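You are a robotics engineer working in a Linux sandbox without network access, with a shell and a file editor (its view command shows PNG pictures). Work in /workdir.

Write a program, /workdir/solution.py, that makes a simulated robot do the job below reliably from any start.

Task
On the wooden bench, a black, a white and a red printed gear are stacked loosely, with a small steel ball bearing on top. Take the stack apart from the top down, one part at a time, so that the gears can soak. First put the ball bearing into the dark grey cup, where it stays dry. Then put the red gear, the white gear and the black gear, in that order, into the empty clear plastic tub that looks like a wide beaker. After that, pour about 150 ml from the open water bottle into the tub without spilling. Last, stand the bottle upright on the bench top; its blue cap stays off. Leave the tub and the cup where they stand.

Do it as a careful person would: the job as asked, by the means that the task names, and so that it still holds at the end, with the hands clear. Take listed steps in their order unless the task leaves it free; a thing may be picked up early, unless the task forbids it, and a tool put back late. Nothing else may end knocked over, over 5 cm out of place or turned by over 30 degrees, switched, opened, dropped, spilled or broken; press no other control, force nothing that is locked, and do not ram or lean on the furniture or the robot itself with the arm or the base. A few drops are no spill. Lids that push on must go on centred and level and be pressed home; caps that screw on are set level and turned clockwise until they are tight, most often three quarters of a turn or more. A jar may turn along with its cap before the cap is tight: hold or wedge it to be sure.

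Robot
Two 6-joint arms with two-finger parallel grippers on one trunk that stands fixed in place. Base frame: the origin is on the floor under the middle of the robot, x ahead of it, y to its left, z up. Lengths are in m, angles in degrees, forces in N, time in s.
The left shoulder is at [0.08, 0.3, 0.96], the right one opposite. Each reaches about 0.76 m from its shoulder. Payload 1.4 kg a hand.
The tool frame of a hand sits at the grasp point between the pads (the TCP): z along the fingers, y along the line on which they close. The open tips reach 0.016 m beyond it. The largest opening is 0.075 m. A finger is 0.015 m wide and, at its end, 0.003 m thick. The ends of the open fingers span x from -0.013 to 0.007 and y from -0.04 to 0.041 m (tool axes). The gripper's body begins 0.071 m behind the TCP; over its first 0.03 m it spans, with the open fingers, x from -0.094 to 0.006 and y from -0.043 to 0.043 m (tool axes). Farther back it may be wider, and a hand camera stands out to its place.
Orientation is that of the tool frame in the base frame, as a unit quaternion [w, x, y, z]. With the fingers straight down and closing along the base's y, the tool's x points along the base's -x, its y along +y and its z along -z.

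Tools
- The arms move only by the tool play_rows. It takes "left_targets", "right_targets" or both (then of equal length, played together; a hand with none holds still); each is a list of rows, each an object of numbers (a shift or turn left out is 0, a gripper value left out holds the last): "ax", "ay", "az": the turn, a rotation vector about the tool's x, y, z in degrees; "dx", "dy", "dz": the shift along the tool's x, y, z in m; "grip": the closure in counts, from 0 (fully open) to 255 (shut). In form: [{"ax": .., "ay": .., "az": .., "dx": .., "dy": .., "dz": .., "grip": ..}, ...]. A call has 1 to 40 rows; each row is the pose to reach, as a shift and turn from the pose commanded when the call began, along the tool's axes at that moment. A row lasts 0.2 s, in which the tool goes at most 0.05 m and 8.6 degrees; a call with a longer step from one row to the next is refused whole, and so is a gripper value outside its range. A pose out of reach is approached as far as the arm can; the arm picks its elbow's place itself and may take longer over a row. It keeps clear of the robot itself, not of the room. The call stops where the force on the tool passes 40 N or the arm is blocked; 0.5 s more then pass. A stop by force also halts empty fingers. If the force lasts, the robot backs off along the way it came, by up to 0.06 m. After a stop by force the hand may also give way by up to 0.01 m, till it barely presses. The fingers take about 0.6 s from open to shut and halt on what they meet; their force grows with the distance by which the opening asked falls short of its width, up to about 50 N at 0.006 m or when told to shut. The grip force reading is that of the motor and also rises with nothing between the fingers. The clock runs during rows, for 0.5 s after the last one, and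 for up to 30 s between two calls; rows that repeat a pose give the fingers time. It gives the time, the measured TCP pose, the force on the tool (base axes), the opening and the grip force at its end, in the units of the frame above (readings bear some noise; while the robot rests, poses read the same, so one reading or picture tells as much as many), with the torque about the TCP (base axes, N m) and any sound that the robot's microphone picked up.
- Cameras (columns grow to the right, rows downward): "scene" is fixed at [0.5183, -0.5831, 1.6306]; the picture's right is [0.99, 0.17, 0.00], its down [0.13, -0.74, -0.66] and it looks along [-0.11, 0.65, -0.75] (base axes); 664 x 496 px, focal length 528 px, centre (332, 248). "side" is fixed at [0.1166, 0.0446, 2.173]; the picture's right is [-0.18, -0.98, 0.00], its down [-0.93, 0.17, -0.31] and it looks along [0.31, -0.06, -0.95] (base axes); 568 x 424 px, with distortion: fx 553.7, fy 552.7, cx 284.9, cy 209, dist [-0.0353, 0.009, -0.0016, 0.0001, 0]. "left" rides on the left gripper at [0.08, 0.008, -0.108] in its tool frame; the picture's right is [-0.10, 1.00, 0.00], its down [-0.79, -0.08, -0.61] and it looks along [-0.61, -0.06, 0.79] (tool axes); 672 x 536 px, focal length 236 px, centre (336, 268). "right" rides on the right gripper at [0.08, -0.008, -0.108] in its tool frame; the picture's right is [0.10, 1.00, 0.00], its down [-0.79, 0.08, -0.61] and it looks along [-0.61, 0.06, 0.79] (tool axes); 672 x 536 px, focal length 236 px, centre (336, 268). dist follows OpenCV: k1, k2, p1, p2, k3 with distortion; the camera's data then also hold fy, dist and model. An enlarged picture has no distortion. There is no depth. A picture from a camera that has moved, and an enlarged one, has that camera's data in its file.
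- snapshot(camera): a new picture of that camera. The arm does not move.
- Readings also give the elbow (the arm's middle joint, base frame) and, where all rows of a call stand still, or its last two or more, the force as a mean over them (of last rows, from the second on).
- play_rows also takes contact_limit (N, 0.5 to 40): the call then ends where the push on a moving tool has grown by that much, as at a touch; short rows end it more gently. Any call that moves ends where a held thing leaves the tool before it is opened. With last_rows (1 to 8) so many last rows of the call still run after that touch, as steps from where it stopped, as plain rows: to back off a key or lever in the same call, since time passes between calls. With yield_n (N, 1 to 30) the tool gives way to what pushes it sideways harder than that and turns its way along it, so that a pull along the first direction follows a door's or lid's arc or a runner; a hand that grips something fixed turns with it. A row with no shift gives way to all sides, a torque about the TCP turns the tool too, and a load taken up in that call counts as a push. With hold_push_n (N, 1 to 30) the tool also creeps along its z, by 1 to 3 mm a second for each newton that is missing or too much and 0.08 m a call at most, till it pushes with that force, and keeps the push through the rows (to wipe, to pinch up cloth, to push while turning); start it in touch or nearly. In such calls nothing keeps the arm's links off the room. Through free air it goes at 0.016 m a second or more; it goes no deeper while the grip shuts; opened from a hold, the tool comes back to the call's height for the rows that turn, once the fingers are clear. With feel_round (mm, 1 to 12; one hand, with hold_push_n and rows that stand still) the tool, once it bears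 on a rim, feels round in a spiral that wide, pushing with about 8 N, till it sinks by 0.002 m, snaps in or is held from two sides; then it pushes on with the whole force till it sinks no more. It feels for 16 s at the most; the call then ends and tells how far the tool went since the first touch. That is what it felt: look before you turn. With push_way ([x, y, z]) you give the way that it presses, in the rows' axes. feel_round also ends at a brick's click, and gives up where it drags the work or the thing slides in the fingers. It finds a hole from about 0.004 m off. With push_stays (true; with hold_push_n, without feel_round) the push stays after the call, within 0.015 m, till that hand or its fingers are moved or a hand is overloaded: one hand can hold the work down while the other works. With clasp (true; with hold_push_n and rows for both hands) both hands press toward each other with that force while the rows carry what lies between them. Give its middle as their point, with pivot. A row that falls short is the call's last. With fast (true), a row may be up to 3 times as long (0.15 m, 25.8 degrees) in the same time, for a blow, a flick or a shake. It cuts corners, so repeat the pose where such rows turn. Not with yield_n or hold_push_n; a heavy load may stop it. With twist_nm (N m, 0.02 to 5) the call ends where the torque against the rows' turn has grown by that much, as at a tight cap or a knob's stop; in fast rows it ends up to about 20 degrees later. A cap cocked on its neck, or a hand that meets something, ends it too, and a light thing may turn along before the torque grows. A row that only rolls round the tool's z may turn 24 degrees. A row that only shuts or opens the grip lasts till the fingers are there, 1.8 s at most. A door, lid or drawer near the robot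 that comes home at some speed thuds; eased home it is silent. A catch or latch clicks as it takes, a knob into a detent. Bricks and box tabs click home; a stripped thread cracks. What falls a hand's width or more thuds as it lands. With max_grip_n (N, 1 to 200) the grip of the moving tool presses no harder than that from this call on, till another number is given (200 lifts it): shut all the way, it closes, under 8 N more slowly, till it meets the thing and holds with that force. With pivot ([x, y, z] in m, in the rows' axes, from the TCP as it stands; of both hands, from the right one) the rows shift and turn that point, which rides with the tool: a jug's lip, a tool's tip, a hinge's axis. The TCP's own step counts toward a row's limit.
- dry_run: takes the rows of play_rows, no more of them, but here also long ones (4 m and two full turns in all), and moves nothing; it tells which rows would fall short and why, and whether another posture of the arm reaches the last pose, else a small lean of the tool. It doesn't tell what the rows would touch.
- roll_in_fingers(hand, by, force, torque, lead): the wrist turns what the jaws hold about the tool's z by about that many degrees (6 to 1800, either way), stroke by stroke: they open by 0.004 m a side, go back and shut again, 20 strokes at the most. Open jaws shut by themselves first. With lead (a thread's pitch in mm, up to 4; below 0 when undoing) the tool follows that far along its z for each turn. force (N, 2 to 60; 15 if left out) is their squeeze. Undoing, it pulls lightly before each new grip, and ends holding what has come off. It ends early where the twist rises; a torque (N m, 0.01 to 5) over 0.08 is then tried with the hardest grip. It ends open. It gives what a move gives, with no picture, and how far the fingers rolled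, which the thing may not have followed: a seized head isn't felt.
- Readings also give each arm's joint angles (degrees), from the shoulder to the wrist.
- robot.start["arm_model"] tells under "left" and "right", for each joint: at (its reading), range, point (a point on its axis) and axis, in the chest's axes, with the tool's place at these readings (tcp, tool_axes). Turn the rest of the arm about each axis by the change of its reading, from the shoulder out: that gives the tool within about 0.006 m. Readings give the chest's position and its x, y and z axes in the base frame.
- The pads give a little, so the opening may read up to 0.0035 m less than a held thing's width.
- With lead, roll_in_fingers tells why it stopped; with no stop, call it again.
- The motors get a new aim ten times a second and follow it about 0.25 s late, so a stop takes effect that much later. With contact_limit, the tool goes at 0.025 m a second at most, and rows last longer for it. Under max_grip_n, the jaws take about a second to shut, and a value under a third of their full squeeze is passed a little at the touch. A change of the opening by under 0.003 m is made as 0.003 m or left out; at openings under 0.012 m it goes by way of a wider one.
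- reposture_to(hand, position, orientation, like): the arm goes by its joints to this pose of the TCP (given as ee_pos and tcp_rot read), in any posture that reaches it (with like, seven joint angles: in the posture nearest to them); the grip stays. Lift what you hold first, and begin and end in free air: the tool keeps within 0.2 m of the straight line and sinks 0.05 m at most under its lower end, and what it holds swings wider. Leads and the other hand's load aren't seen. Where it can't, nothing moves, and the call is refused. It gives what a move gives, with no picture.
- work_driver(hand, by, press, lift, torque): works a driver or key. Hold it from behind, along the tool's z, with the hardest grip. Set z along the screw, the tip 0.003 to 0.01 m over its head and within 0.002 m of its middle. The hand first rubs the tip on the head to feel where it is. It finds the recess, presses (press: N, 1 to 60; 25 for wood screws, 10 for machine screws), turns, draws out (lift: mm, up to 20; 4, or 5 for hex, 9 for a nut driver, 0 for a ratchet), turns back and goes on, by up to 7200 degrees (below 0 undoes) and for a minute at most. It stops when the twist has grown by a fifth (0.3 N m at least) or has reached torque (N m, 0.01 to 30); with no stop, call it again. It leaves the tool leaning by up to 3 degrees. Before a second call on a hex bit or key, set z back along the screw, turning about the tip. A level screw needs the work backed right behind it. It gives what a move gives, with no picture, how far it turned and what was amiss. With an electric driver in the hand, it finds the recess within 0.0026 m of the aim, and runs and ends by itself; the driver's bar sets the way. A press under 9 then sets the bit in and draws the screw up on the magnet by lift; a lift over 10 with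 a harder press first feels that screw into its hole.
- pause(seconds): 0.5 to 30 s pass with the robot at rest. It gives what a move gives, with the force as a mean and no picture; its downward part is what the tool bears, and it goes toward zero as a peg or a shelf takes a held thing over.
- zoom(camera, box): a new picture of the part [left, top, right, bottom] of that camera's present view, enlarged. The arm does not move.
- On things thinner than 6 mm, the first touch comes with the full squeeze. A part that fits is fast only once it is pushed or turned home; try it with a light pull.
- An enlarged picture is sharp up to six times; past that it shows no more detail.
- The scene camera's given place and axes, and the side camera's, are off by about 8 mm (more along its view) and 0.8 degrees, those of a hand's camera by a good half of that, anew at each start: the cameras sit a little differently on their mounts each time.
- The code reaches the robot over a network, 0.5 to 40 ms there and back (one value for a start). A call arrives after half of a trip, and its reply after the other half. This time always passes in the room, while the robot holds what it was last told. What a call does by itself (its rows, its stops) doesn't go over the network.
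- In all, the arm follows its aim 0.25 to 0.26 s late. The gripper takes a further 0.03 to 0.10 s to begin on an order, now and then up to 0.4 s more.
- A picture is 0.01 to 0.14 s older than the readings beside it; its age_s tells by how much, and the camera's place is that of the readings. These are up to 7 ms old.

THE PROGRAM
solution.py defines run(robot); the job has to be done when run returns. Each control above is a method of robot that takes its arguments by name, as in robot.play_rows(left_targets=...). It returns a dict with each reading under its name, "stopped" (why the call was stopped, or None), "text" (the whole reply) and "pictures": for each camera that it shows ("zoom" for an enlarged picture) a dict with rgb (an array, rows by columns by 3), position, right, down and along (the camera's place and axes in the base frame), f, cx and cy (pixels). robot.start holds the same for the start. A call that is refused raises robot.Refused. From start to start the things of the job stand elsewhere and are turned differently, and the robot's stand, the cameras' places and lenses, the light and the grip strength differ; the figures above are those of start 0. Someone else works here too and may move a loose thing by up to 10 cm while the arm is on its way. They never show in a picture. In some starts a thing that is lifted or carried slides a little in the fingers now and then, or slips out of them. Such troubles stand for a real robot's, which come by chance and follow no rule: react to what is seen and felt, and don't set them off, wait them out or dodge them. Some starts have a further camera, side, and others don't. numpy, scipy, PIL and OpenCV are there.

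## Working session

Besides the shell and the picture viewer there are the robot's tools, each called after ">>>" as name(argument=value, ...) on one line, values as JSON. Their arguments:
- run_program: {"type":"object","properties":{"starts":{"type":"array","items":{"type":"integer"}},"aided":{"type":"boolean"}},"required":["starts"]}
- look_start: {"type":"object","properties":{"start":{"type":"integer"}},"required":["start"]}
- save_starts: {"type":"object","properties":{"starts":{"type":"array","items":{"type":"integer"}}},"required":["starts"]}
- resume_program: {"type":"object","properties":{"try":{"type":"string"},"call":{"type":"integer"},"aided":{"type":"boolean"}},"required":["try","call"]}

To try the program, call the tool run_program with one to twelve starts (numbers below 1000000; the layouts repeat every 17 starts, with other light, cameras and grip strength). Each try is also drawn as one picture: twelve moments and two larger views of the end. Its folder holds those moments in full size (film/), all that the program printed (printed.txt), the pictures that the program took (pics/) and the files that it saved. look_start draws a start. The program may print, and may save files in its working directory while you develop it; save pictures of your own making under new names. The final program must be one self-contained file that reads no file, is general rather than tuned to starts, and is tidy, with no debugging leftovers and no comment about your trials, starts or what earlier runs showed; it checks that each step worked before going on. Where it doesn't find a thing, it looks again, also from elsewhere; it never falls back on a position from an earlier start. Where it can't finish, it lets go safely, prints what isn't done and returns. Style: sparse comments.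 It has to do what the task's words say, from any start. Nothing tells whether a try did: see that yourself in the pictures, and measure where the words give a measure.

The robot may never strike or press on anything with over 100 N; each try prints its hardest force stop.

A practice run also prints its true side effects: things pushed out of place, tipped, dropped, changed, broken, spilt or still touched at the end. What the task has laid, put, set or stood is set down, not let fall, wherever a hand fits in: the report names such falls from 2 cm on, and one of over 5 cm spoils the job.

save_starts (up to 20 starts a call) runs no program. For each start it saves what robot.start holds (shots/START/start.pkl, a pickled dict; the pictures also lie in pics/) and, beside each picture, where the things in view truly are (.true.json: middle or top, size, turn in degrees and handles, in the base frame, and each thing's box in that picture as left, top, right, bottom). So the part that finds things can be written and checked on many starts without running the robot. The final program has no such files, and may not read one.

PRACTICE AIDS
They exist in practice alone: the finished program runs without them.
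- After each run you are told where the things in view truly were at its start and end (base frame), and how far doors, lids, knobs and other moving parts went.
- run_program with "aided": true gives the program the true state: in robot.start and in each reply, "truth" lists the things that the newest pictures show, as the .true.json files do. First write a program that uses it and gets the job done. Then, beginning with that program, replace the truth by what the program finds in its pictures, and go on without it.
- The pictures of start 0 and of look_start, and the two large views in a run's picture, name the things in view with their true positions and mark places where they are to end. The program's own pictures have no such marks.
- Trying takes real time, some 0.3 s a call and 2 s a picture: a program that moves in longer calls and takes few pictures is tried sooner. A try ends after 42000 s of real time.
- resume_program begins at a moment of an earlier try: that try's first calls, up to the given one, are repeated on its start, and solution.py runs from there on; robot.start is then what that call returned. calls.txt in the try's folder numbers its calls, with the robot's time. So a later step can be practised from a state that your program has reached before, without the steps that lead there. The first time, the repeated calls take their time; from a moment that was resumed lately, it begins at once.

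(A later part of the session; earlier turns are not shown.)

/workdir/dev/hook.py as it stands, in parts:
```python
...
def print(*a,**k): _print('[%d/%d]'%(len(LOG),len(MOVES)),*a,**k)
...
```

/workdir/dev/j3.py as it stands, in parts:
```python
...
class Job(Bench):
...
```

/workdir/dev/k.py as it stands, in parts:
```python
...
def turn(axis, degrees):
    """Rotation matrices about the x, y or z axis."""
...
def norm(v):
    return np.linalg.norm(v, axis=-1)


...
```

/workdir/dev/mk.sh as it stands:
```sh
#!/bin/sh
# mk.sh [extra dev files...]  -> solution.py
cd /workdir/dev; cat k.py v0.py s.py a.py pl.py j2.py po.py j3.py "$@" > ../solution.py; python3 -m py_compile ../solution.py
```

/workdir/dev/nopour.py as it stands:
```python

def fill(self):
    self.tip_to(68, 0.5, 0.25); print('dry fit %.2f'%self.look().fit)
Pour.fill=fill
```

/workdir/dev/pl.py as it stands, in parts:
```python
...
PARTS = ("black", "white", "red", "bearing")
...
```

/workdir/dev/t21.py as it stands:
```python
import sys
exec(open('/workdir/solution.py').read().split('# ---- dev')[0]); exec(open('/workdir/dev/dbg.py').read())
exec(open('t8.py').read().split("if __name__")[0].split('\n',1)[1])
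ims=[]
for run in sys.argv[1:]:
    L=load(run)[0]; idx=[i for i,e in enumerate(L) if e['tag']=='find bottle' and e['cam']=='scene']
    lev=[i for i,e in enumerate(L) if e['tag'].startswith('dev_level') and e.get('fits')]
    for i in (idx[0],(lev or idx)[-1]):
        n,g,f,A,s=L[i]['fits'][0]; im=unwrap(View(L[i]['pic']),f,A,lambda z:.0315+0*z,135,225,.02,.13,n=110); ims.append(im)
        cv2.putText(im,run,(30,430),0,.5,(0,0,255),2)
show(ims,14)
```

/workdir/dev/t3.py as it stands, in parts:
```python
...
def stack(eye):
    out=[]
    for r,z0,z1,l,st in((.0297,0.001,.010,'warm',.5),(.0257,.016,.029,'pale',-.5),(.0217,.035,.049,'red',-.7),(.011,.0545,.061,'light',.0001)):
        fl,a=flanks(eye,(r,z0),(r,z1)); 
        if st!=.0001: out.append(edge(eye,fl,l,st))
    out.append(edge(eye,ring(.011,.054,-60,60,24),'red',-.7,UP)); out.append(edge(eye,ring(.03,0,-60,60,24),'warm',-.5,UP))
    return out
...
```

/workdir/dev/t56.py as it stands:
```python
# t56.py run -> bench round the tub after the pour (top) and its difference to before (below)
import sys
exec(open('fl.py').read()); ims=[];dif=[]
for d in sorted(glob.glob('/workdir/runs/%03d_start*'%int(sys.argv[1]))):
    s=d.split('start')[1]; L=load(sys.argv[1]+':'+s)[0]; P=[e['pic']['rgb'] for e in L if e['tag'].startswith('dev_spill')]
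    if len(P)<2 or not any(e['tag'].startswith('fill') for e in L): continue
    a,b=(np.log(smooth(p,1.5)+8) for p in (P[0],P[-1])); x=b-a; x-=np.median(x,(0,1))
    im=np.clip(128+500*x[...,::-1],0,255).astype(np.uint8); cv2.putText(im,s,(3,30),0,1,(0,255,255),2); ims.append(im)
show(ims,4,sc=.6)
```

>>> run_program(starts=[226,227,228,232,233,234])

```text
start 226: the program ran to its end; ended at 330 s after 240 calls; force stops 0; side effects: none; picture: runs/031_start226/film.png
truly, at the start (base frame, m): ball bearing middle [0.49, -0.03, 0.907], turned -90.0 degrees; grey bead cup middle [0.46, 0.067, 0.888], turned -38.0 degrees; red printed gear middle [0.49, -0.03, 0.894], turned -90.0 degrees; clear soak tub middle [0.413, -0.16, 0.888], turned -159.0 degrees; white printed gear middle [0.49, -0.03, 0.874], turned -90.0 degrees; black printed gear middle [0.49, -0.03, 0.857], turned -90.0 degrees; distilled water bottle middle [0.57, -0.224, 0.944], turned 12.0 degrees; finishing bench top top [0.63, 0.11, 0.85], turned -90.0 degrees; lid middle [0.55, -0.38, 0.858], turned -90.0 degrees; sponge middle [0.68, 0.24, 0.866]; sanding block middle [0.69, -0.29, 0.865], turned -5.0 degrees; grey printed cover plate middle [0.68, -0.395, 0.86], turned 0.0 degrees; grey printed block middle [0.675, -0.18, 0.857], turned -90.0 degrees; tools drawer middle [0.573, 0.36, 0.652], slid to 0.0 (shut 0.0, open 0.38); support scrap middle [0.645, 0.123, 0.86], turned -97.0 degrees; kitchen scale tare button middle [0.664, 0.475, 0.869], slid to -0.0 (shut 0.0, open 0.002)
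truly, at the end (base frame, m): ball bearing middle [0.464, 0.067, 0.857], turned -83.0 degrees; grey bead cup middle [0.461, 0.066, 0.888], turned -40.0 degrees; red printed gear middle [0.425, -0.157, 0.864], turned -101.0 degrees; clear soak tub middle [0.414, -0.161, 0.888], turned -159.0 degrees; white printed gear middle [0.423, -0.158, 0.884], turned -94.0 degrees; black printed gear middle [0.424, -0.159, 0.901], turned -100.0 degrees; distilled water bottle middle [0.577, -0.226, 0.944], turned 4.0 degrees; finishing bench top top [0.63, 0.11, 0.85], turned -90.0 degrees; lid middle [0.55, -0.38, 0.858], turned -90.0 degrees; kitchen scale tare button middle [0.664, 0.475, 0.869], slid to -0.0 (shut 0.0, open 0.002); grey printed cover plate middle [0.68, -0.395, 0.86], turned 0.0 degrees; pliers middle [0.668, -0.552, 0.858], turned -82.0 degrees; sanding block middle [0.69, -0.29, 0.865], turned -5.0 degrees
truly, parts that move: tools drawer slides from 0 (shut) to 380 (open) mm: 0 at the start, 0 to 0 on the way, 0 at the end; kitchen scale tare button slides from 0 (shut) to 2 (open) mm: -0 at the start, -0 to -0 on the way, -0 at the end; insert press switch turns from -35 (shut) to 35 (open) degrees: -35 at the start, -35 to -35 on the way, -35 at the end; brass insert of the white block slides from 0 (shut) to 6 (open) mm: 0 at the start, 0 to 0 on the way, 0 at the end; brass insert of the green block slides from 0 (shut) to 6 (open) mm: 0 at the start, 0 to 0 on the way, 0 at the end; brass insert of the grey block slides from 0 (shut) to 6 (open) mm: 0 at the start, 0 to 0 on the way, 0 at the end
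[98/129] gauge: dry fit 0.44 top 87.6 est 150 read 133
[100/140] dev no way for the right arm
[100/140] Done, with about 133 ml poured.
[100/140] cpu 20 clock 330

start 227: the program ran to its end; ended at 391 s after 257 calls; force stops 0; side effects: none; picture: runs/031_start227/film.png
truly, at the start (base frame, m): ball bearing middle [0.54, 0.07, 0.907], turned -90.0 degrees; grey bead cup middle [0.475, 0.27, 0.888], turned -101.0 degrees; red printed gear middle [0.54, 0.07, 0.894], turned -90.0 degrees; clear soak tub middle [0.52, -0.068, 0.888], turned -7.0 degrees; white printed gear middle [0.54, 0.07, 0.874], turned -90.0 degrees; black printed gear middle [0.54, 0.07, 0.857], turned -90.0 degrees; distilled water bottle middle [0.655, -0.074, 0.944], turned -163.0 degrees; finishing bench top top [0.68, 0.21, 0.85], turned -90.0 degrees; lid middle [0.6, -0.28, 0.858], turned -90.0 degrees; grey printed cover plate middle [0.73, -0.295, 0.86], turned 0.0 degrees; pliers middle [0.718, -0.452, 0.858], turned -82.0 degrees; sanding block middle [0.74, -0.19, 0.865], turned -5.0 degrees; grey printed block middle [0.725, -0.08, 0.857], turned -90.0 degrees; support scrap middle [0.695, 0.223, 0.86], turned -97.0 degrees; dryer dial middle [0.794, -0.45, 0.887], turned to -35.0 degrees (shut -35.0, open 35.0); tools drawer middle [0.623, 0.46, 0.652], slid to 0.0 (shut 0.0, open 0.38)
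truly, at the end (base frame, m): ball bearing middle [0.479, 0.273, 0.857], turned -67.0 degrees; grey bead cup middle [0.476, 0.273, 0.888], turned -100.0 degrees; red printed gear middle [0.526, -0.085, 0.864], turned -89.0 degrees; clear soak tub middle [0.518, -0.075, 0.888], turned -9.0 degrees; white printed gear middle [0.517, -0.067, 0.881], turned -127.0 degrees; black printed gear middle [0.513, -0.062, 0.897], turned -89.0 degrees; distilled water bottle middle [0.659, -0.071, 0.944], turned -162.0 degrees; finishing bench top top [0.68, 0.21, 0.85], turned -90.0 degrees; lid middle [0.6, -0.28, 0.858], turned -90.0 degrees
truly, parts that move: dryer dial turns from -35 (shut) to 35 (open) degrees: -35 at the start, -35 to -35 on the way, -35 at the end; tools drawer slides from 0 (shut) to 380 (open) mm: 0 at the start, 0 to 0 on the way, 0 at the end; brass insert of the white block slides from 0 (shut) to 6 (open) mm: 0 at the start, 0 to 0 on the way, 0 at the end; brass insert of the green block slides from 0 (shut) to 6 (open) mm: 0 at the start, 0 to 0 on the way, 0 at the end; brass insert of the grey block slides from 0 (shut) to 6 (open) mm: 0 at the start, 0 to 0 on the way, 0 at the end; insert press switch turns from -35 (shut) to 35 (open) degrees: -35 at the start, -35 to -35 on the way, -35 at the end; insert press handle slides from 0 (shut) to 60 (open) mm: -0 at the start, -0 to -0 on the way, -0 at the end
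[96/148] gauge: dry fit 0.48 top 95.2 est 148 read 146
[98/159] dev no way for the right arm
[98/159] Done, with about 146 ml poured.
[98/159] cpu 19 clock 390

start 228: the program ran to its end; ended at 345 s after 237 calls; force stops 0; side effects: none; picture: runs/031_start228/film.png
truly, at the start (base frame, m): ball bearing middle [0.54, 0.07, 0.907], turned -90.0 degrees; grey bead cup middle [0.531, 0.166, 0.888], turned 168.0 degrees; red printed gear middle [0.54, 0.07, 0.894], turned -90.0 degrees; clear soak tub middle [0.484, -0.174, 0.888], turned 68.0 degrees; white printed gear middle [0.54, 0.07, 0.874], turned -90.0 degrees; black printed gear middle [0.54, 0.07, 0.857], turned -90.0 degrees; distilled water bottle middle [0.634, -0.096, 0.944], turned 115.0 degrees; finishing bench top top [0.68, 0.21, 0.85], turned -90.0 degrees; lid middle [0.6, -0.28, 0.858], turned -90.0 degrees; white filament offcut middle [0.685, -0.36, 0.851], turned -110.0 degrees; support scrap middle [0.695, 0.223, 0.86], turned -97.0 degrees; grey printed cover plate middle [0.73, -0.295, 0.86], turned 0.0 degrees; sponge middle [0.73, 0.34, 0.866]; yellow scrap tray middle [0.725, 0.215, 0.87], turned 0.0 degrees; support scrap middle [0.725, 0.215, 0.86], turned -88.0 degrees; pliers middle [0.718, -0.452, 0.858], turned -82.0 degrees
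truly, at the end (base frame, m): ball bearing middle [0.53, 0.168, 0.857], turned -81.0 degrees; grey bead cup middle [0.529, 0.168, 0.888], turned 169.0 degrees; red printed gear middle [0.496, -0.168, 0.877], turned -87.0 degrees; clear soak tub middle [0.481, -0.181, 0.888], turned 69.0 degrees; white printed gear middle [0.469, -0.191, 0.876], turned -103.0 degrees; black printed gear middle [0.468, -0.186, 0.897], turned -133.0 degrees; distilled water bottle middle [0.639, -0.095, 0.944], turned 117.0 degrees; finishing bench top top [0.68, 0.21, 0.85], turned -90.0 degrees; lid middle [0.6, -0.28, 0.858], turned -90.0 degrees; white filament offcut middle [0.685, -0.36, 0.851], turned -110.0 degrees
truly, parts that move: dryer dial turns from -35 (shut) to 35 (open) degrees: -35 at the start, -35 to -35 on the way, -35 at the end; brass insert of the white block slides from 0 (shut) to 6 (open) mm: 0 at the start, 0 to 0 on the way, 0 at the end; brass insert of the green block slides from 0 (shut) to 6 (open) mm: 0 at the start, 0 to 0 on the way, 0 at the end; brass insert of the grey block slides from 0 (shut) to 6 (open) mm: 0 at the start, 0 to 0 on the way, 0 at the end; insert press switch turns from -35 (shut) to 35 (open) degrees: -35 at the start, -35 to -35 on the way, -35 at the end
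[92/132] gauge: dry fit 0.36 top 88.8 est 155 read 162
[94/143] dev no way for the right arm
[94/143] Done, with about 162 ml poured.
[94/143] cpu 19 clock 345

start 232: the program ran to its end; ended at 369 s after 254 calls; force stops 0; side effects: none; picture: runs/031_start232/film.png
truly, at the start (base frame, m): ball bearing middle [0.49, 0.02, 0.907], turned -90.0 degrees; grey bead cup middle [0.443, 0.147, 0.888], turned 87.0 degrees; red printed gear middle [0.49, 0.02, 0.894], turned -90.0 degrees; clear soak tub middle [0.437, -0.21, 0.888], turned 78.0 degrees; white printed gear middle [0.49, 0.02, 0.874], turned -90.0 degrees; black printed gear middle [0.49, 0.02, 0.857], turned -90.0 degrees; distilled water bottle middle [0.521, -0.091, 0.944], turned -5.0 degrees; finishing bench top top [0.63, 0.16, 0.85], turned -90.0 degrees; lid middle [0.55, -0.33, 0.858], turned -90.0 degrees; support scrap middle [0.645, 0.173, 0.86], turned -97.0 degrees; sponge middle [0.68, 0.29, 0.866]; yellow scrap tray middle [0.675, 0.165, 0.87], turned 0.0 degrees; support scrap middle [0.675, 0.165, 0.86], turned -88.0 degrees; tools drawer middle [0.573, 0.41, 0.652], slid to 0.0 (shut 0.0, open 0.38); support scrap middle [0.705, 0.157, 0.86], turned -79.0 degrees; kitchen scale tare button middle [0.664, 0.525, 0.869], slid to -0.0 (shut 0.0, open 0.002)
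truly, at the end (base frame, m): ball bearing middle [0.446, 0.146, 0.857], turned -86.0 degrees; grey bead cup middle [0.445, 0.146, 0.888], turned 87.0 degrees; red printed gear middle [0.454, -0.208, 0.864], turned -116.0 degrees; clear soak tub middle [0.443, -0.213, 0.888], turned 80.0 degrees; white printed gear middle [0.454, -0.212, 0.884], turned -107.0 degrees; black printed gear middle [0.453, -0.212, 0.901], turned -108.0 degrees; distilled water bottle middle [0.528, -0.086, 0.944], turned -4.0 degrees; finishing bench top top [0.63, 0.16, 0.85], turned -90.0 degrees; lid middle [0.55, -0.33, 0.858], turned -90.0 degrees; pliers middle [0.668, -0.502, 0.858], turned -82.0 degrees; kitchen scale tare button middle [0.664, 0.525, 0.869], slid to -0.0 (shut 0.0, open 0.002); grey printed cover plate middle [0.68, -0.345, 0.86], turned 0.0 degrees; sponge middle [0.68, 0.29, 0.866]
truly, parts that move: tools drawer slides from 0 (shut) to 380 (open) mm: 0 at the start, 0 to 0 on the way, 0 at the end; kitchen scale tare button slides from 0 (shut) to 2 (open) mm: -0 at the start, -0 to -0 on the way, -0 at the end; brass insert of the grey block slides from 0 (shut) to 6 (open) mm: 0 at the start, 0 to 0 on the way, 0 at the end; brass insert of the green block slides from 0 (shut) to 6 (open) mm: 0 at the start, 0 to 0 on the way, 0 at the end; brass insert of the white block slides from 0 (shut) to 6 (open) mm: 0 at the start, 0 to 0 on the way, 0 at the end
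[98/144] gauge: dry fit 0.38 top 95.6 est 163 read 154
[100/154] dev no way for the right arm
[100/154] Done, with about 154 ml poured.
[100/154] cpu 19 clock 369

start 233: the program ran to its end; ended at 388 s after 255 calls; force stops 0; side effects: none; picture: runs/031_start233/film.png
truly, at the start (base frame, m): ball bearing middle [0.59, 0.07, 0.907], turned -90.0 degrees; grey bead cup middle [0.507, 0.167, 0.888], turned 96.0 degrees; red printed gear middle [0.59, 0.07, 0.894], turned -90.0 degrees; clear soak tub middle [0.499, -0.088, 0.888], turned 96.0 degrees; white printed gear middle [0.59, 0.07, 0.874], turned -90.0 degrees; black printed gear middle [0.59, 0.07, 0.857], turned -90.0 degrees; distilled water bottle middle [0.553, -0.288, 0.944], turned 23.0 degrees; finishing bench top top [0.73, 0.21, 0.85], turned -90.0 degrees; lid middle [0.65, -0.28, 0.858], turned -90.0 degrees; support scrap middle [0.745, 0.223, 0.86], turned -97.0 degrees; sponge middle [0.78, 0.34, 0.866]; yellow scrap tray middle [0.775, 0.215, 0.87], turned 0.0 degrees; support scrap middle [0.775, 0.215, 0.86], turned -88.0 degrees; tools drawer middle [0.673, 0.46, 0.652], slid to 0.0 (shut 0.0, open 0.38); support scrap middle [0.805, 0.207, 0.86], turned -79.0 degrees; white printed block middle [0.77, 0.08, 0.857], turned -90.0 degrees
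truly, at the end (base frame, m): ball bearing middle [0.501, 0.172, 0.857], turned -89.0 degrees; grey bead cup middle [0.499, 0.171, 0.888], turned 93.0 degrees; red printed gear middle [0.513, -0.091, 0.873], turned -123.0 degrees; clear soak tub middle [0.498, -0.082, 0.888], turned 96.0 degrees; white printed gear middle [0.482, -0.079, 0.877], turned -123.0 degrees; black printed gear middle [0.485, -0.076, 0.897], turned -124.0 degrees; distilled water bottle middle [0.569, -0.287, 0.944], turned 19.0 degrees; finishing bench top top [0.73, 0.21, 0.85], turned -90.0 degrees; lid middle [0.65, -0.28, 0.858], turned -90.0 degrees
truly, parts that move: tools drawer slides from 0 (shut) to 380 (open) mm: 0 at the start, 0 to 0 on the way, 0 at the end; brass insert of the white block slides from 0 (shut) to 6 (open) mm: 0 at the start, 0 to 0 on the way, 0 at the end; brass insert of the green block slides from 0 (shut) to 6 (open) mm: 0 at the start, 0 to 0 on the way, 0 at the end; brass insert of the grey block slides from 0 (shut) to 6 (open) mm: 0 at the start, 0 to 0 on the way, 0 at the end; insert press switch turns from -35 (shut) to 35 (open) degrees: -35 at the start, -35 to -35 on the way, -35 at the end; dryer dial turns from -35 (shut) to 35 (open) degrees: -35 at the start, -35 to -35 on the way, -35 at the end
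[89/154] gauge: dry fit 0.43 top 90.0 est 157 read 152
[91/164] dev no way for the right arm
[91/164] Done, with about 152 ml poured.
[91/164] cpu 18 clock 388

start 234: the program ran to its end; ended at 414 s after 273 calls; force stops 0; side effects: none; picture: runs/031_start234/film.png
truly, at the start (base frame, m): ball bearing middle [0.59, 0.02, 0.907], turned -90.0 degrees; grey bead cup middle [0.631, 0.141, 0.888], turned -103.0 degrees; red printed gear middle [0.59, 0.02, 0.894], turned -90.0 degrees; clear soak tub middle [0.499, -0.09, 0.888], turned 7.0 degrees; white printed gear middle [0.59, 0.02, 0.874], turned -90.0 degrees; black printed gear middle [0.59, 0.02, 0.857], turned -90.0 degrees; distilled water bottle middle [0.664, -0.187, 0.944], turned 133.0 degrees; finishing bench top top [0.73, 0.16, 0.85], turned -90.0 degrees; lid middle [0.65, -0.33, 0.858], turned -90.0 degrees; support scrap middle [0.745, 0.173, 0.86], turned -97.0 degrees; tools drawer middle [0.673, 0.41, 0.652], slid to 0.0 (shut 0.0, open 0.38); sponge middle [0.78, 0.29, 0.866]; grey printed cover plate middle [0.78, -0.345, 0.86], turned 0.0 degrees; sanding block middle [0.79, -0.24, 0.865], turned -5.0 degrees; yellow scrap tray middle [0.775, 0.165, 0.87], turned 0.0 degrees; support scrap middle [0.775, 0.165, 0.86], turned -88.0 degrees
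truly, at the end (base frame, m): ball bearing middle [0.639, 0.141, 0.857], turned -81.0 degrees; grey bead cup middle [0.63, 0.142, 0.888], turned -103.0 degrees; red printed gear middle [0.509, -0.097, 0.864], turned -100.0 degrees; clear soak tub middle [0.497, -0.088, 0.888], turned 5.0 degrees; white printed gear middle [0.507, -0.098, 0.884], turned -103.0 degrees; black printed gear middle [0.506, -0.096, 0.901], turned -99.0 degrees; distilled water bottle middle [0.649, -0.195, 0.944], turned 141.0 degrees; finishing bench top top [0.73, 0.16, 0.85], turned -90.0 degrees; lid middle [0.65, -0.33, 0.858], turned -90.0 degrees
truly, parts that move: tools drawer slides from 0 (shut) to 380 (open) mm: 0 at the start, 0 to 0 on the way, 0 at the end; brass insert of the white block slides from 0 (shut) to 6 (open) mm: 0 at the start, 0 to 0 on the way, 0 at the end; brass insert of the green block slides from 0 (shut) to 6 (open) mm: 0 at the start, 0 to 0 on the way, 0 at the end; brass insert of the grey block slides from 0 (shut) to 6 (open) mm: 0 at the start, 0 to 0 on the way, 0 at the end; insert press switch turns from -35 (shut) to 35 (open) degrees: -35 at the start, -35 to -35 on the way, -35 at the end
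[63/114] the right arm was stopped: stopped in row 5 (right hand): the held thing left the tool; the commanded pose is now the measured one
[99/162] gauge: dry fit 0.44 top 91.2 est 155 read 152
[101/172] dev no way for the right arm
[101/172] Done, with about 152 ml poured.
[101/172] cpu 20 clock 414
```

```bash
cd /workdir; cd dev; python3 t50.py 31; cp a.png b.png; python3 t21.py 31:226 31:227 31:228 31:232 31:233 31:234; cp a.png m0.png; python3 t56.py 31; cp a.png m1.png
```

```text
226 74.0:0 74.0:0 75.2:0 76.4:0 77.6:0 78.8:0 79.6:8 80.4:22 81.2:36 82.0:49 82.8:63 83.6:76 84.4:90 85.2:102 86.0:112 86.8:125 87.6:138 77.6:150 77.6:150 77.6:150
227 74.0:0 74.0:0 75.2:0 76.4:0 77.6:0 78.8:0 80.0:0 81.2:0 82.4:0 83.6:0 84.8:0 85.6:8 86.4:22 87.2:36 88.0:49 88.8:63 89.6:76 90.4:90 91.2:98 92.0:107 92.8:109 93.6:111 94.4:121 95.2:132 85.2:148 85.2:148 85.2:148
228 74.0:0 74.0:0 75.2:0 76.4:0 77.6:0 78.8:0 80.0:0 80.8:8 81.6:22 82.4:36 83.2:49 84.0:64 84.8:83 85.6:96 86.4:110 87.2:118 88.0:124 88.8:137 78.8:155 78.8:155 78.8:155
232 74.0:0 74.0:0 75.2:0 76.4:0 77.6:0 78.8:0 80.0:0 81.2:0 82.4:0 83.6:0 84.8:0 86.0:0 86.8:8 87.6:22 88.4:36 89.2:49 90.0:63 90.8:76 91.6:89 92.4:101 93.2:109 94.0:121 94.8:132 95.6:141 85.6:163 85.6:163 85.6:163
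233 74.0:0 74.0:0 75.2:0 76.4:0 77.6:0 78.8:0 80.0:0 81.2:0 82.0:8 82.8:22 83.6:36 84.4:49 85.2:63 86.0:76 86.8:90 87.6:104 88.4:114 89.2:125 90.0:138 80.0:157 80.0:157 80.0:157
234 74.0:0 74.0:0 75.2:0 76.4:0 77.6:0 78.8:0 80.0:0 81.2:0 82.4:0 83.2:8 84.0:22 84.8:36 85.6:49 86.4:67 87.2:78 88.0:90 88.8:102 89.6:113 90.4:123 91.2:138 81.2:155 81.2:155 81.2:155
```

View /workdir/dev/b.png

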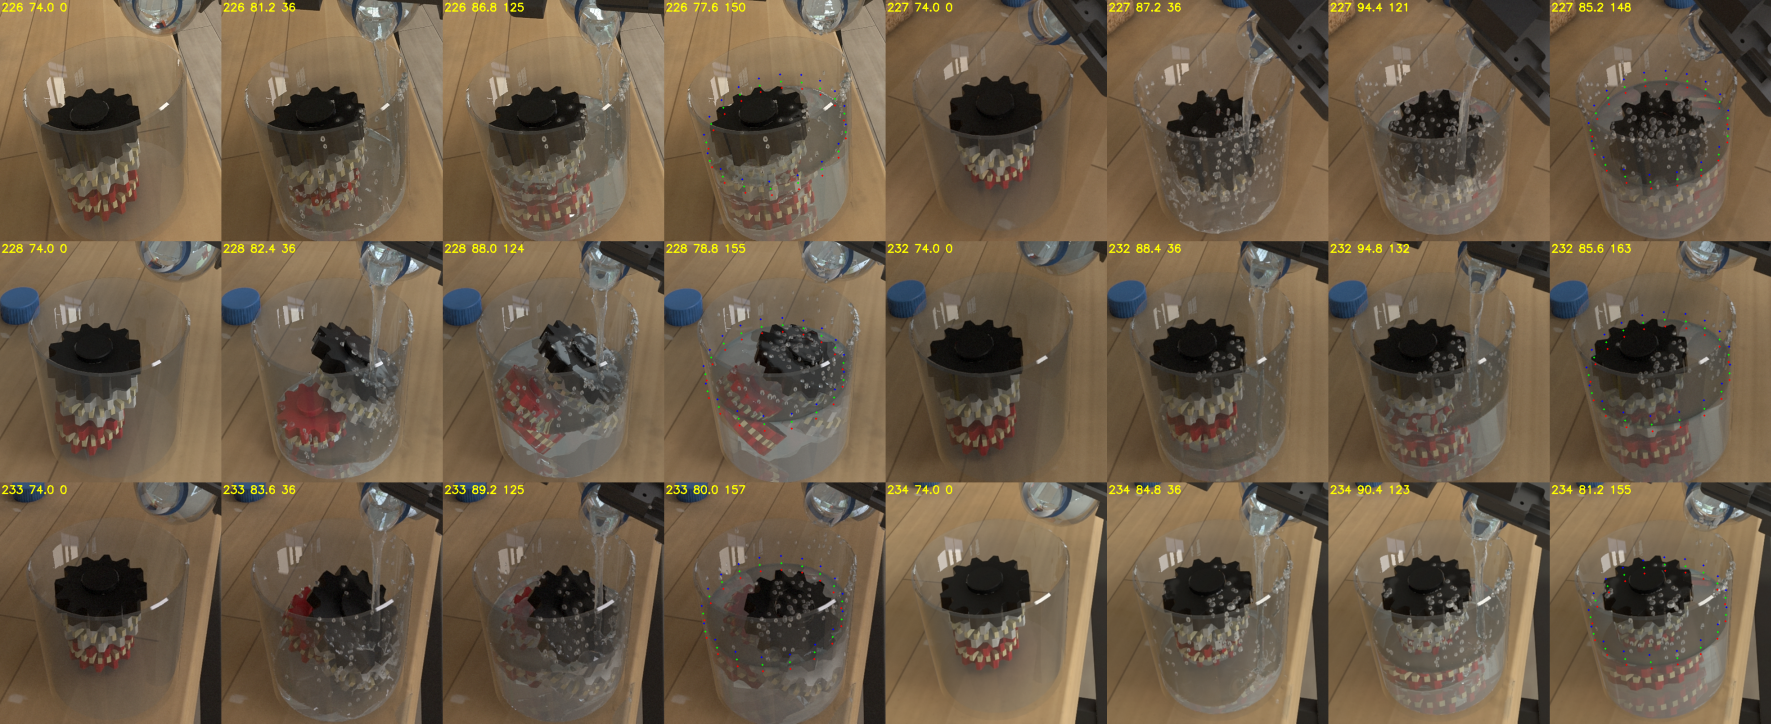

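View /workdir/dev/m0.png

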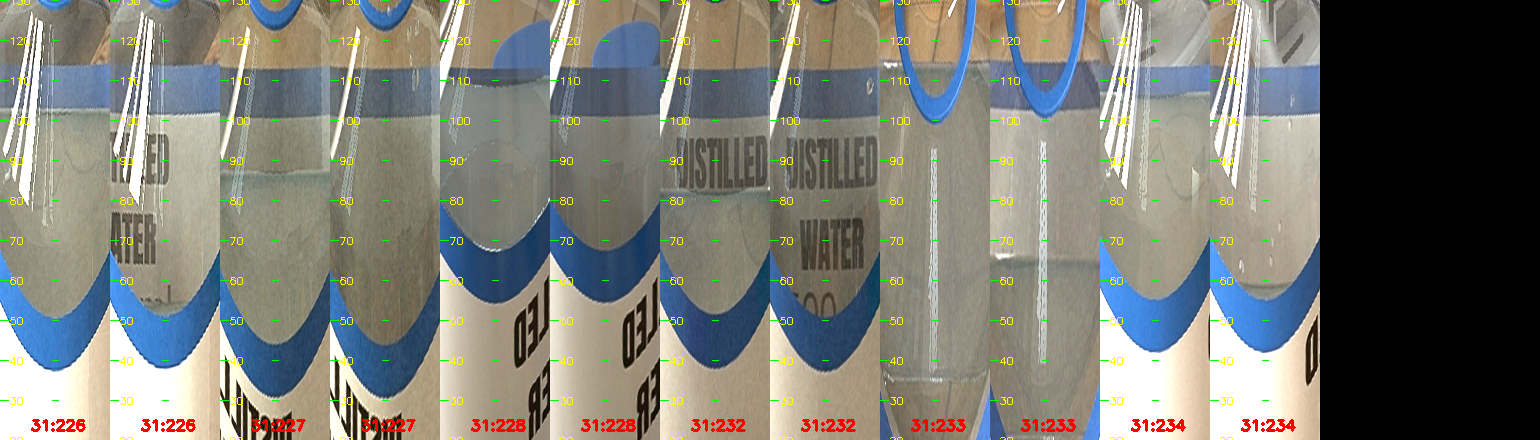

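View /workdir/dev/m1.png

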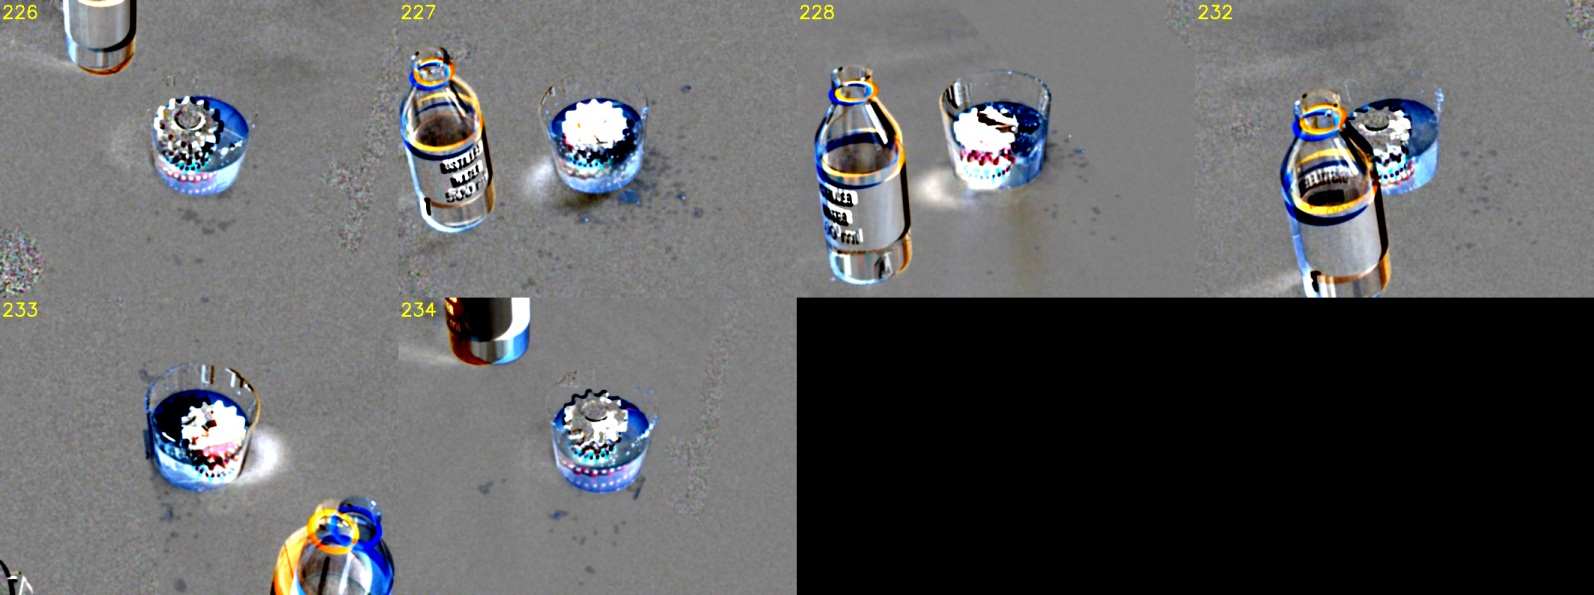

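```bash
cd /workdir/dev; python3 mv.py 31:234 104 132; cat mv.py; grep -n "" ../runs/031_start234/calls.txt | sed -n 170,186p | cut -c1-260
```

```text
104 park black l 26 t277 [0.28  0.398 1.   ] [-25. -16.   0. 113.  62.  85. -14.] [-1.  0. -1.] 0.062  
105 take_bottle  r 1 t278 [ 0.28 -0.4   1.  ] [-26. -15.   0. 113.  63.  85. -15.] [ 0. -0. -0.] 0.075  
106 take_bottle  r 17 t282 [ 0.588 -0.204  0.973] [ 10.  18.   0. 110. -15.  90.   0.] [-3. -0.  2.] 0.075  
107 take_bottle  r 12 t285 [ 0.604 -0.196  0.951] [ 11.  24.   0. 109. -22.  91.   0.] [-1. -1. -0.] 0.075  
108 take_bottle  r 11 t288 [ 0.623 -0.194  0.945] [ 11.  28.   0. 104. -21.  91.  -0.] [-1. -2. -1.] 0.075  
109 take_bottle  r 11 t291 [ 0.643 -0.189  0.942] [ 11.  32.   0.  98. -19.  91.   0.] [2. 1. 0.] 0.075  
110 take_bottle  r 12 t294 [ 0.673 -0.182  0.938] [ 11.  38.   0.  89. -16.  91.  -0.] [2. 1. 0.] 0.075  
111 take_bottle bottle r 1 t295 [ 0.672 -0.181  0.937] [ 11.  38.   0.  89. -16.  91.  -0.] [5. 0. 0.] 0.061  
112 take_bottle  r 5 t296 [ 0.662 -0.186  0.94 ] [11. 37.  0. 86. -6. 91. -0.] [-1.  0. -5.] 0.0607  
113 take_bottle  r 5 t298 [ 0.681 -0.181  1.016] [ 11.  34.   0.  83. -12.  91.  -0.] [-4. -2. -0.] 0.031 stopped in row 5 (right hand): the held thing left the tool; the commanded pose is now the measured one 
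114 recover  r 1 t299 [ 0.681 -0.18   1.017] [ 11.  34.   0.  83. -12.  91.  -0.] [4. 2. 2.] 0.0265  
115 set_down bottle r 12 t302 [ 0.67  -0.183  1.013] [11. 34.  0. 75.  5. 91.  0.] [2. 1. 1.] 0.0262  
116 set_down bottle r 12 t305 [ 0.669 -0.184  1.014] [11. 34.  0. 75.  5. 91. -0.] [ 2.  0. -1.] 0.0262  
117 set_down bottle r 3 t306 [ 0.672 -0.182  1.016] [11. 33.  0. 79. -2. 92.  0.] [ 7.  1. -0.] 0.026  
118 set_down bottle r 2 t307 [ 0.676 -0.182  1.016] [11. 33.  0. 81. -5. 92.  0.] [ 2. -0.  3.] 0.026  
119 park  r 1 t308 [ 0.677 -0.182  1.018] [11. 33.  0. 81. -6. 92. -0.] [1. 0. 2.] 0.075  
120 park  r 9 t310 [ 0.585 -0.197  1.041] [ 12.  13.   0. 103.  -5.  92.  -0.] [ 5. -0.  1.] 0.075  
121 park  r 18 t315 [ 0.28  -0.398  1.004] [-25. -16.   0. 112.  63.  85. -14.] [3. 0. 2.] 0.075  
122 take_bottle  r 1 t316 [ 0.28  -0.398  1.004] [-25. -16.   0. 112.  63.  85. -14.] [ 3. -0.  1.] 0.075  
123 take_bottle  r 16 t320 [ 0.561 -0.211  0.968] [ 10.  13.   0. 117. -17.  90.  -1.] [ 1. -1.  2.] 0.075  
124 take_bottle  r 12 t323 [ 0.585 -0.203  0.948] [ 10.  20.   0. 115. -24.  90.  -1.] [-2.  0.  0.] 0.075  
125 take_bottle  r 11 t326 [ 0.605 -0.199  0.947] [ 10.  24.   0. 110. -24.  90.  -1.] [2. 0. 1.] 0.075  
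126 take_bottle  r 11 t328 [ 0.622 -0.196  0.942] [ 11.  28.   0. 105. -22.  90.  -0.] [-1.  1. -0.] 0.075  
127 take_bottle  r 12 t332 [ 0.654 -0.19   0.935] [ 10.  35.   0.  96. -20.  90.  -1.] [-0.  0. -1.] 0.075  
128 take_bottle  r 10 t334 [ 0.654 -0.189  0.938] [ 11.  34.   0.  96. -19.  90.  -0.] [ 1.  0. -0.] 0.075  
129 take_bottle bottle r 1 t335 [ 0.653 -0.188  0.938] [ 11.  34.   0.  96. -19.  90.  -0.] [-3. -1. -1.] 0.0607  
130 take_bottle  r 5 t337 [ 0.642 -0.191  0.94 ] [11. 33.  0. 92. -9. 90. -0.] [ 6.  1. -5.] 0.0607  
131 take_bottle  r 5 t338 [ 0.65  -0.191  0.972] [ 10.  31.   0.  91. -10.  90.  -1.] [-3.  0. -7.] 0.0607  
import sys,pickle,glob,numpy as np
exec(open('/workdir/dev/k.py').read()); exec(open('/workdir/dev/dbg.py').read())
np.set_printoptions(precision=3,suppress=True,linewidth=220)
L,M=load(sys.argv[1])[:2]; a,b=(int(sys.argv[2]),int(sys.argv[3])) if len(sys.argv)>2 else (0,999)
for i,(name,kw,r,tag) in enumerate(M):
    if not a<=i<b: continue
    h='left' if 'left_targets' in kw else 'right'; rows=kw.get(h+'_targets',[])
    t=r['text'].split('\n')[0][:230] if len(sys.argv)>4 else ''
    print(i,tag,h[0],len(rows),'t%.0f'%r['clock'],np.array(r[h+'_ee_pos']),np.array(r[h+'_joint angles']).round(0),np.array(r[h+'_ft_force']).round(0),r[h+'_gripper_width'],r['stopped'] or '',t)
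170:170 287.8 s play_rows
171:171 287.8 s zoom
172:172 290.6 s play_rows
173:173 290.7 s zoom
174:174 293.7 s play_rows
175:175 294.8 s play_rows
176:176 296.4 s play_rows
177:177 298.4 s play_rows
178:178 299.1 s play_rows
179:179 302.1 s play_rows
180:180 305.0 s play_rows
181:181 306.1 s play_rows
182:182 307.0 s play_rows
183:183 308.2 s play_rows
184:184 310.5 s play_rows
185:185 314.6 s play_rows
186:186 314.6 s zoom
```

View /workdir/runs/031_start234/film.png

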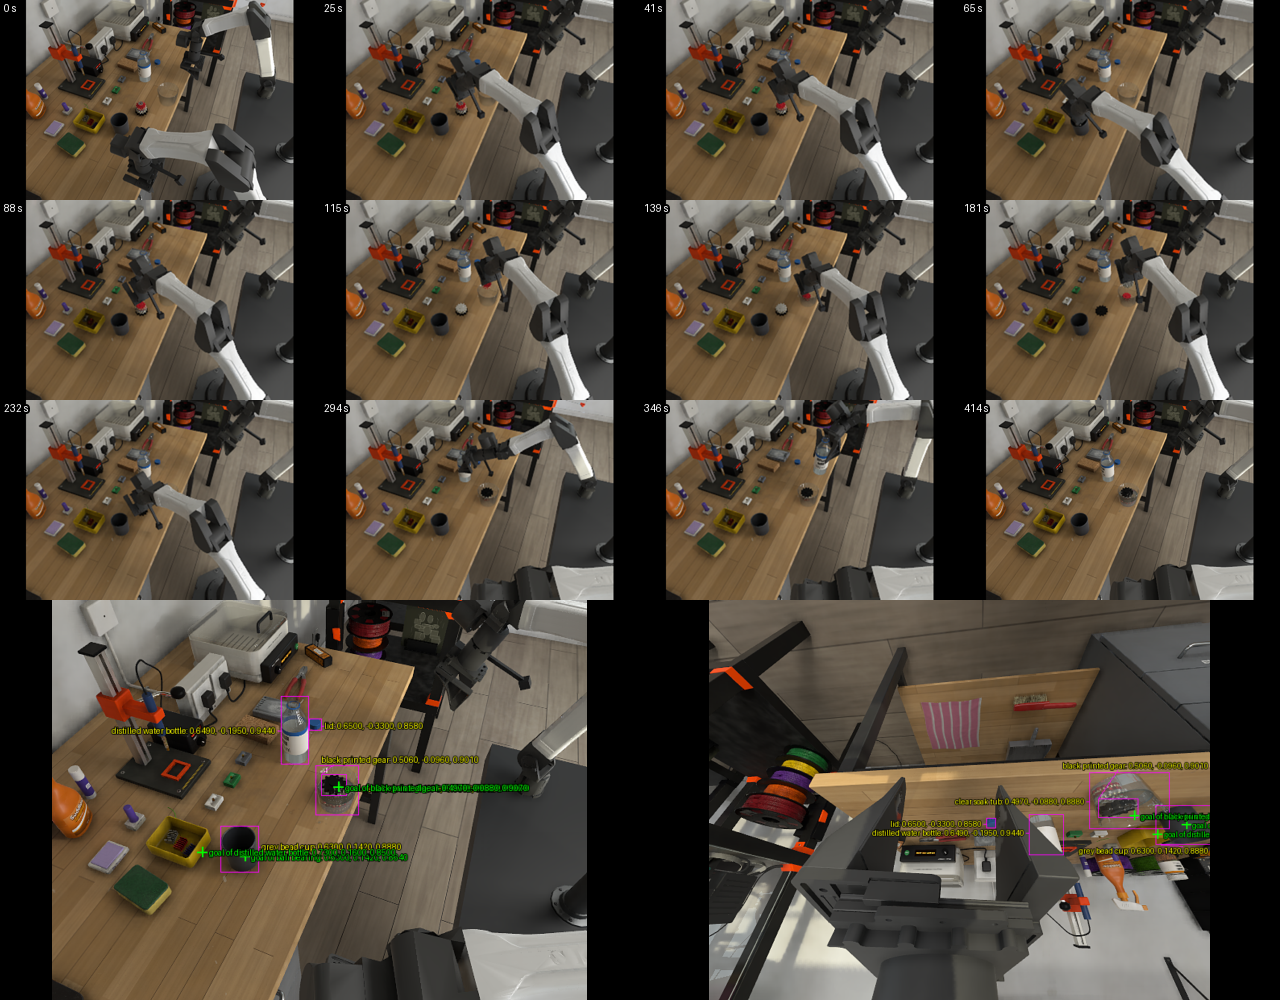

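```bash
cd /workdir/dev; cat relook.py; cat > shift.py <<'EOF'

# ---- staged: a thing is believed to stand 3..10 cm from where it is
SH=[None]
_init2=Job.__init__
def init2(self,robot):
    _init2(self,robot)
    self.srng=np.random.default_rng(int(robot.start['pictures']['scene']['rgb'].astype(np.int64).sum()))
    k=self.srng.integers(4)
    SH[0]=[(0,'cup'),(0,'stack'),(1,'tub'),(1,'stack')][self.srng.integers(4)],[(2,'stack'),(2,'tub'),(3,'stack'),(3,'tub')][k],(4,('bottle','bottle','tub')[self.srng.integers(3)])
    SH[0]=dict(SH[0])
Job.__init__=init2
_survey=Job.survey
def survey(self):
    _survey(self)
    what=SH[0].pop(len(self.done),None)
    if not what: return
    names=[n for n in PARTS if n in self.at] if what=='stack' else [what]
    for _ in range(300):
        d=turn(2,self.srng.uniform(0,360))[:,0]*self.srng.uniform(.03,.1); p=self.at[names[0]]+d
        if self.stack[0]-.09<p[0]<self.stack[0]+.08 and all(norm((p-v)[:2])>.1 for n,v in self.at.items() if n not in names):
            for n in names: self.at[n]=self.at[n]+d
            print('staged',len(self.done),what,d*1000); return
Job.survey=survey
EOF
./mk.sh nopour.py shift.py hook.py
```

```text
_let_go=Job.let_go
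def let_go(self,arm,width):
    dev_release(self,arm,width)
def dev_release(self,arm,width):
    p,R=arm.pose(); arm.look(p-.01*UP,.06); n=list(self.done)[-1]; v=self.done[n]; F=turn(2,bearing_of(R[:,2]))
    if TRUE and v=='tub':
        true=np.array(TRUE[NAMES[n]]['centre'])-true_foot(v); bel=p+R@self.middle-self.foot
        lag=(p-tool_pose(arm.side,arm.goal)[0])@F
        print(n,'true',true@F*1000,'-bel',(true-bel)@F*1000,'lag',lag*1000,'tilt %.0f'%np.degrees(np.arccos(-R[2,2])),'gh %.1f'%(1000*((R@(CORNER-self.middle))[2]+SIZES[n][0][1]/2)))
    k=len(MOVES); _let_go(self,arm,width); arm.look(p-.01*UP,.06)
    if len(MOVES)-k>2: print('retries',[m[2][arm.side+'_gripper_width'] for m in MOVES[k:]])
Job.let_go=let_go
```

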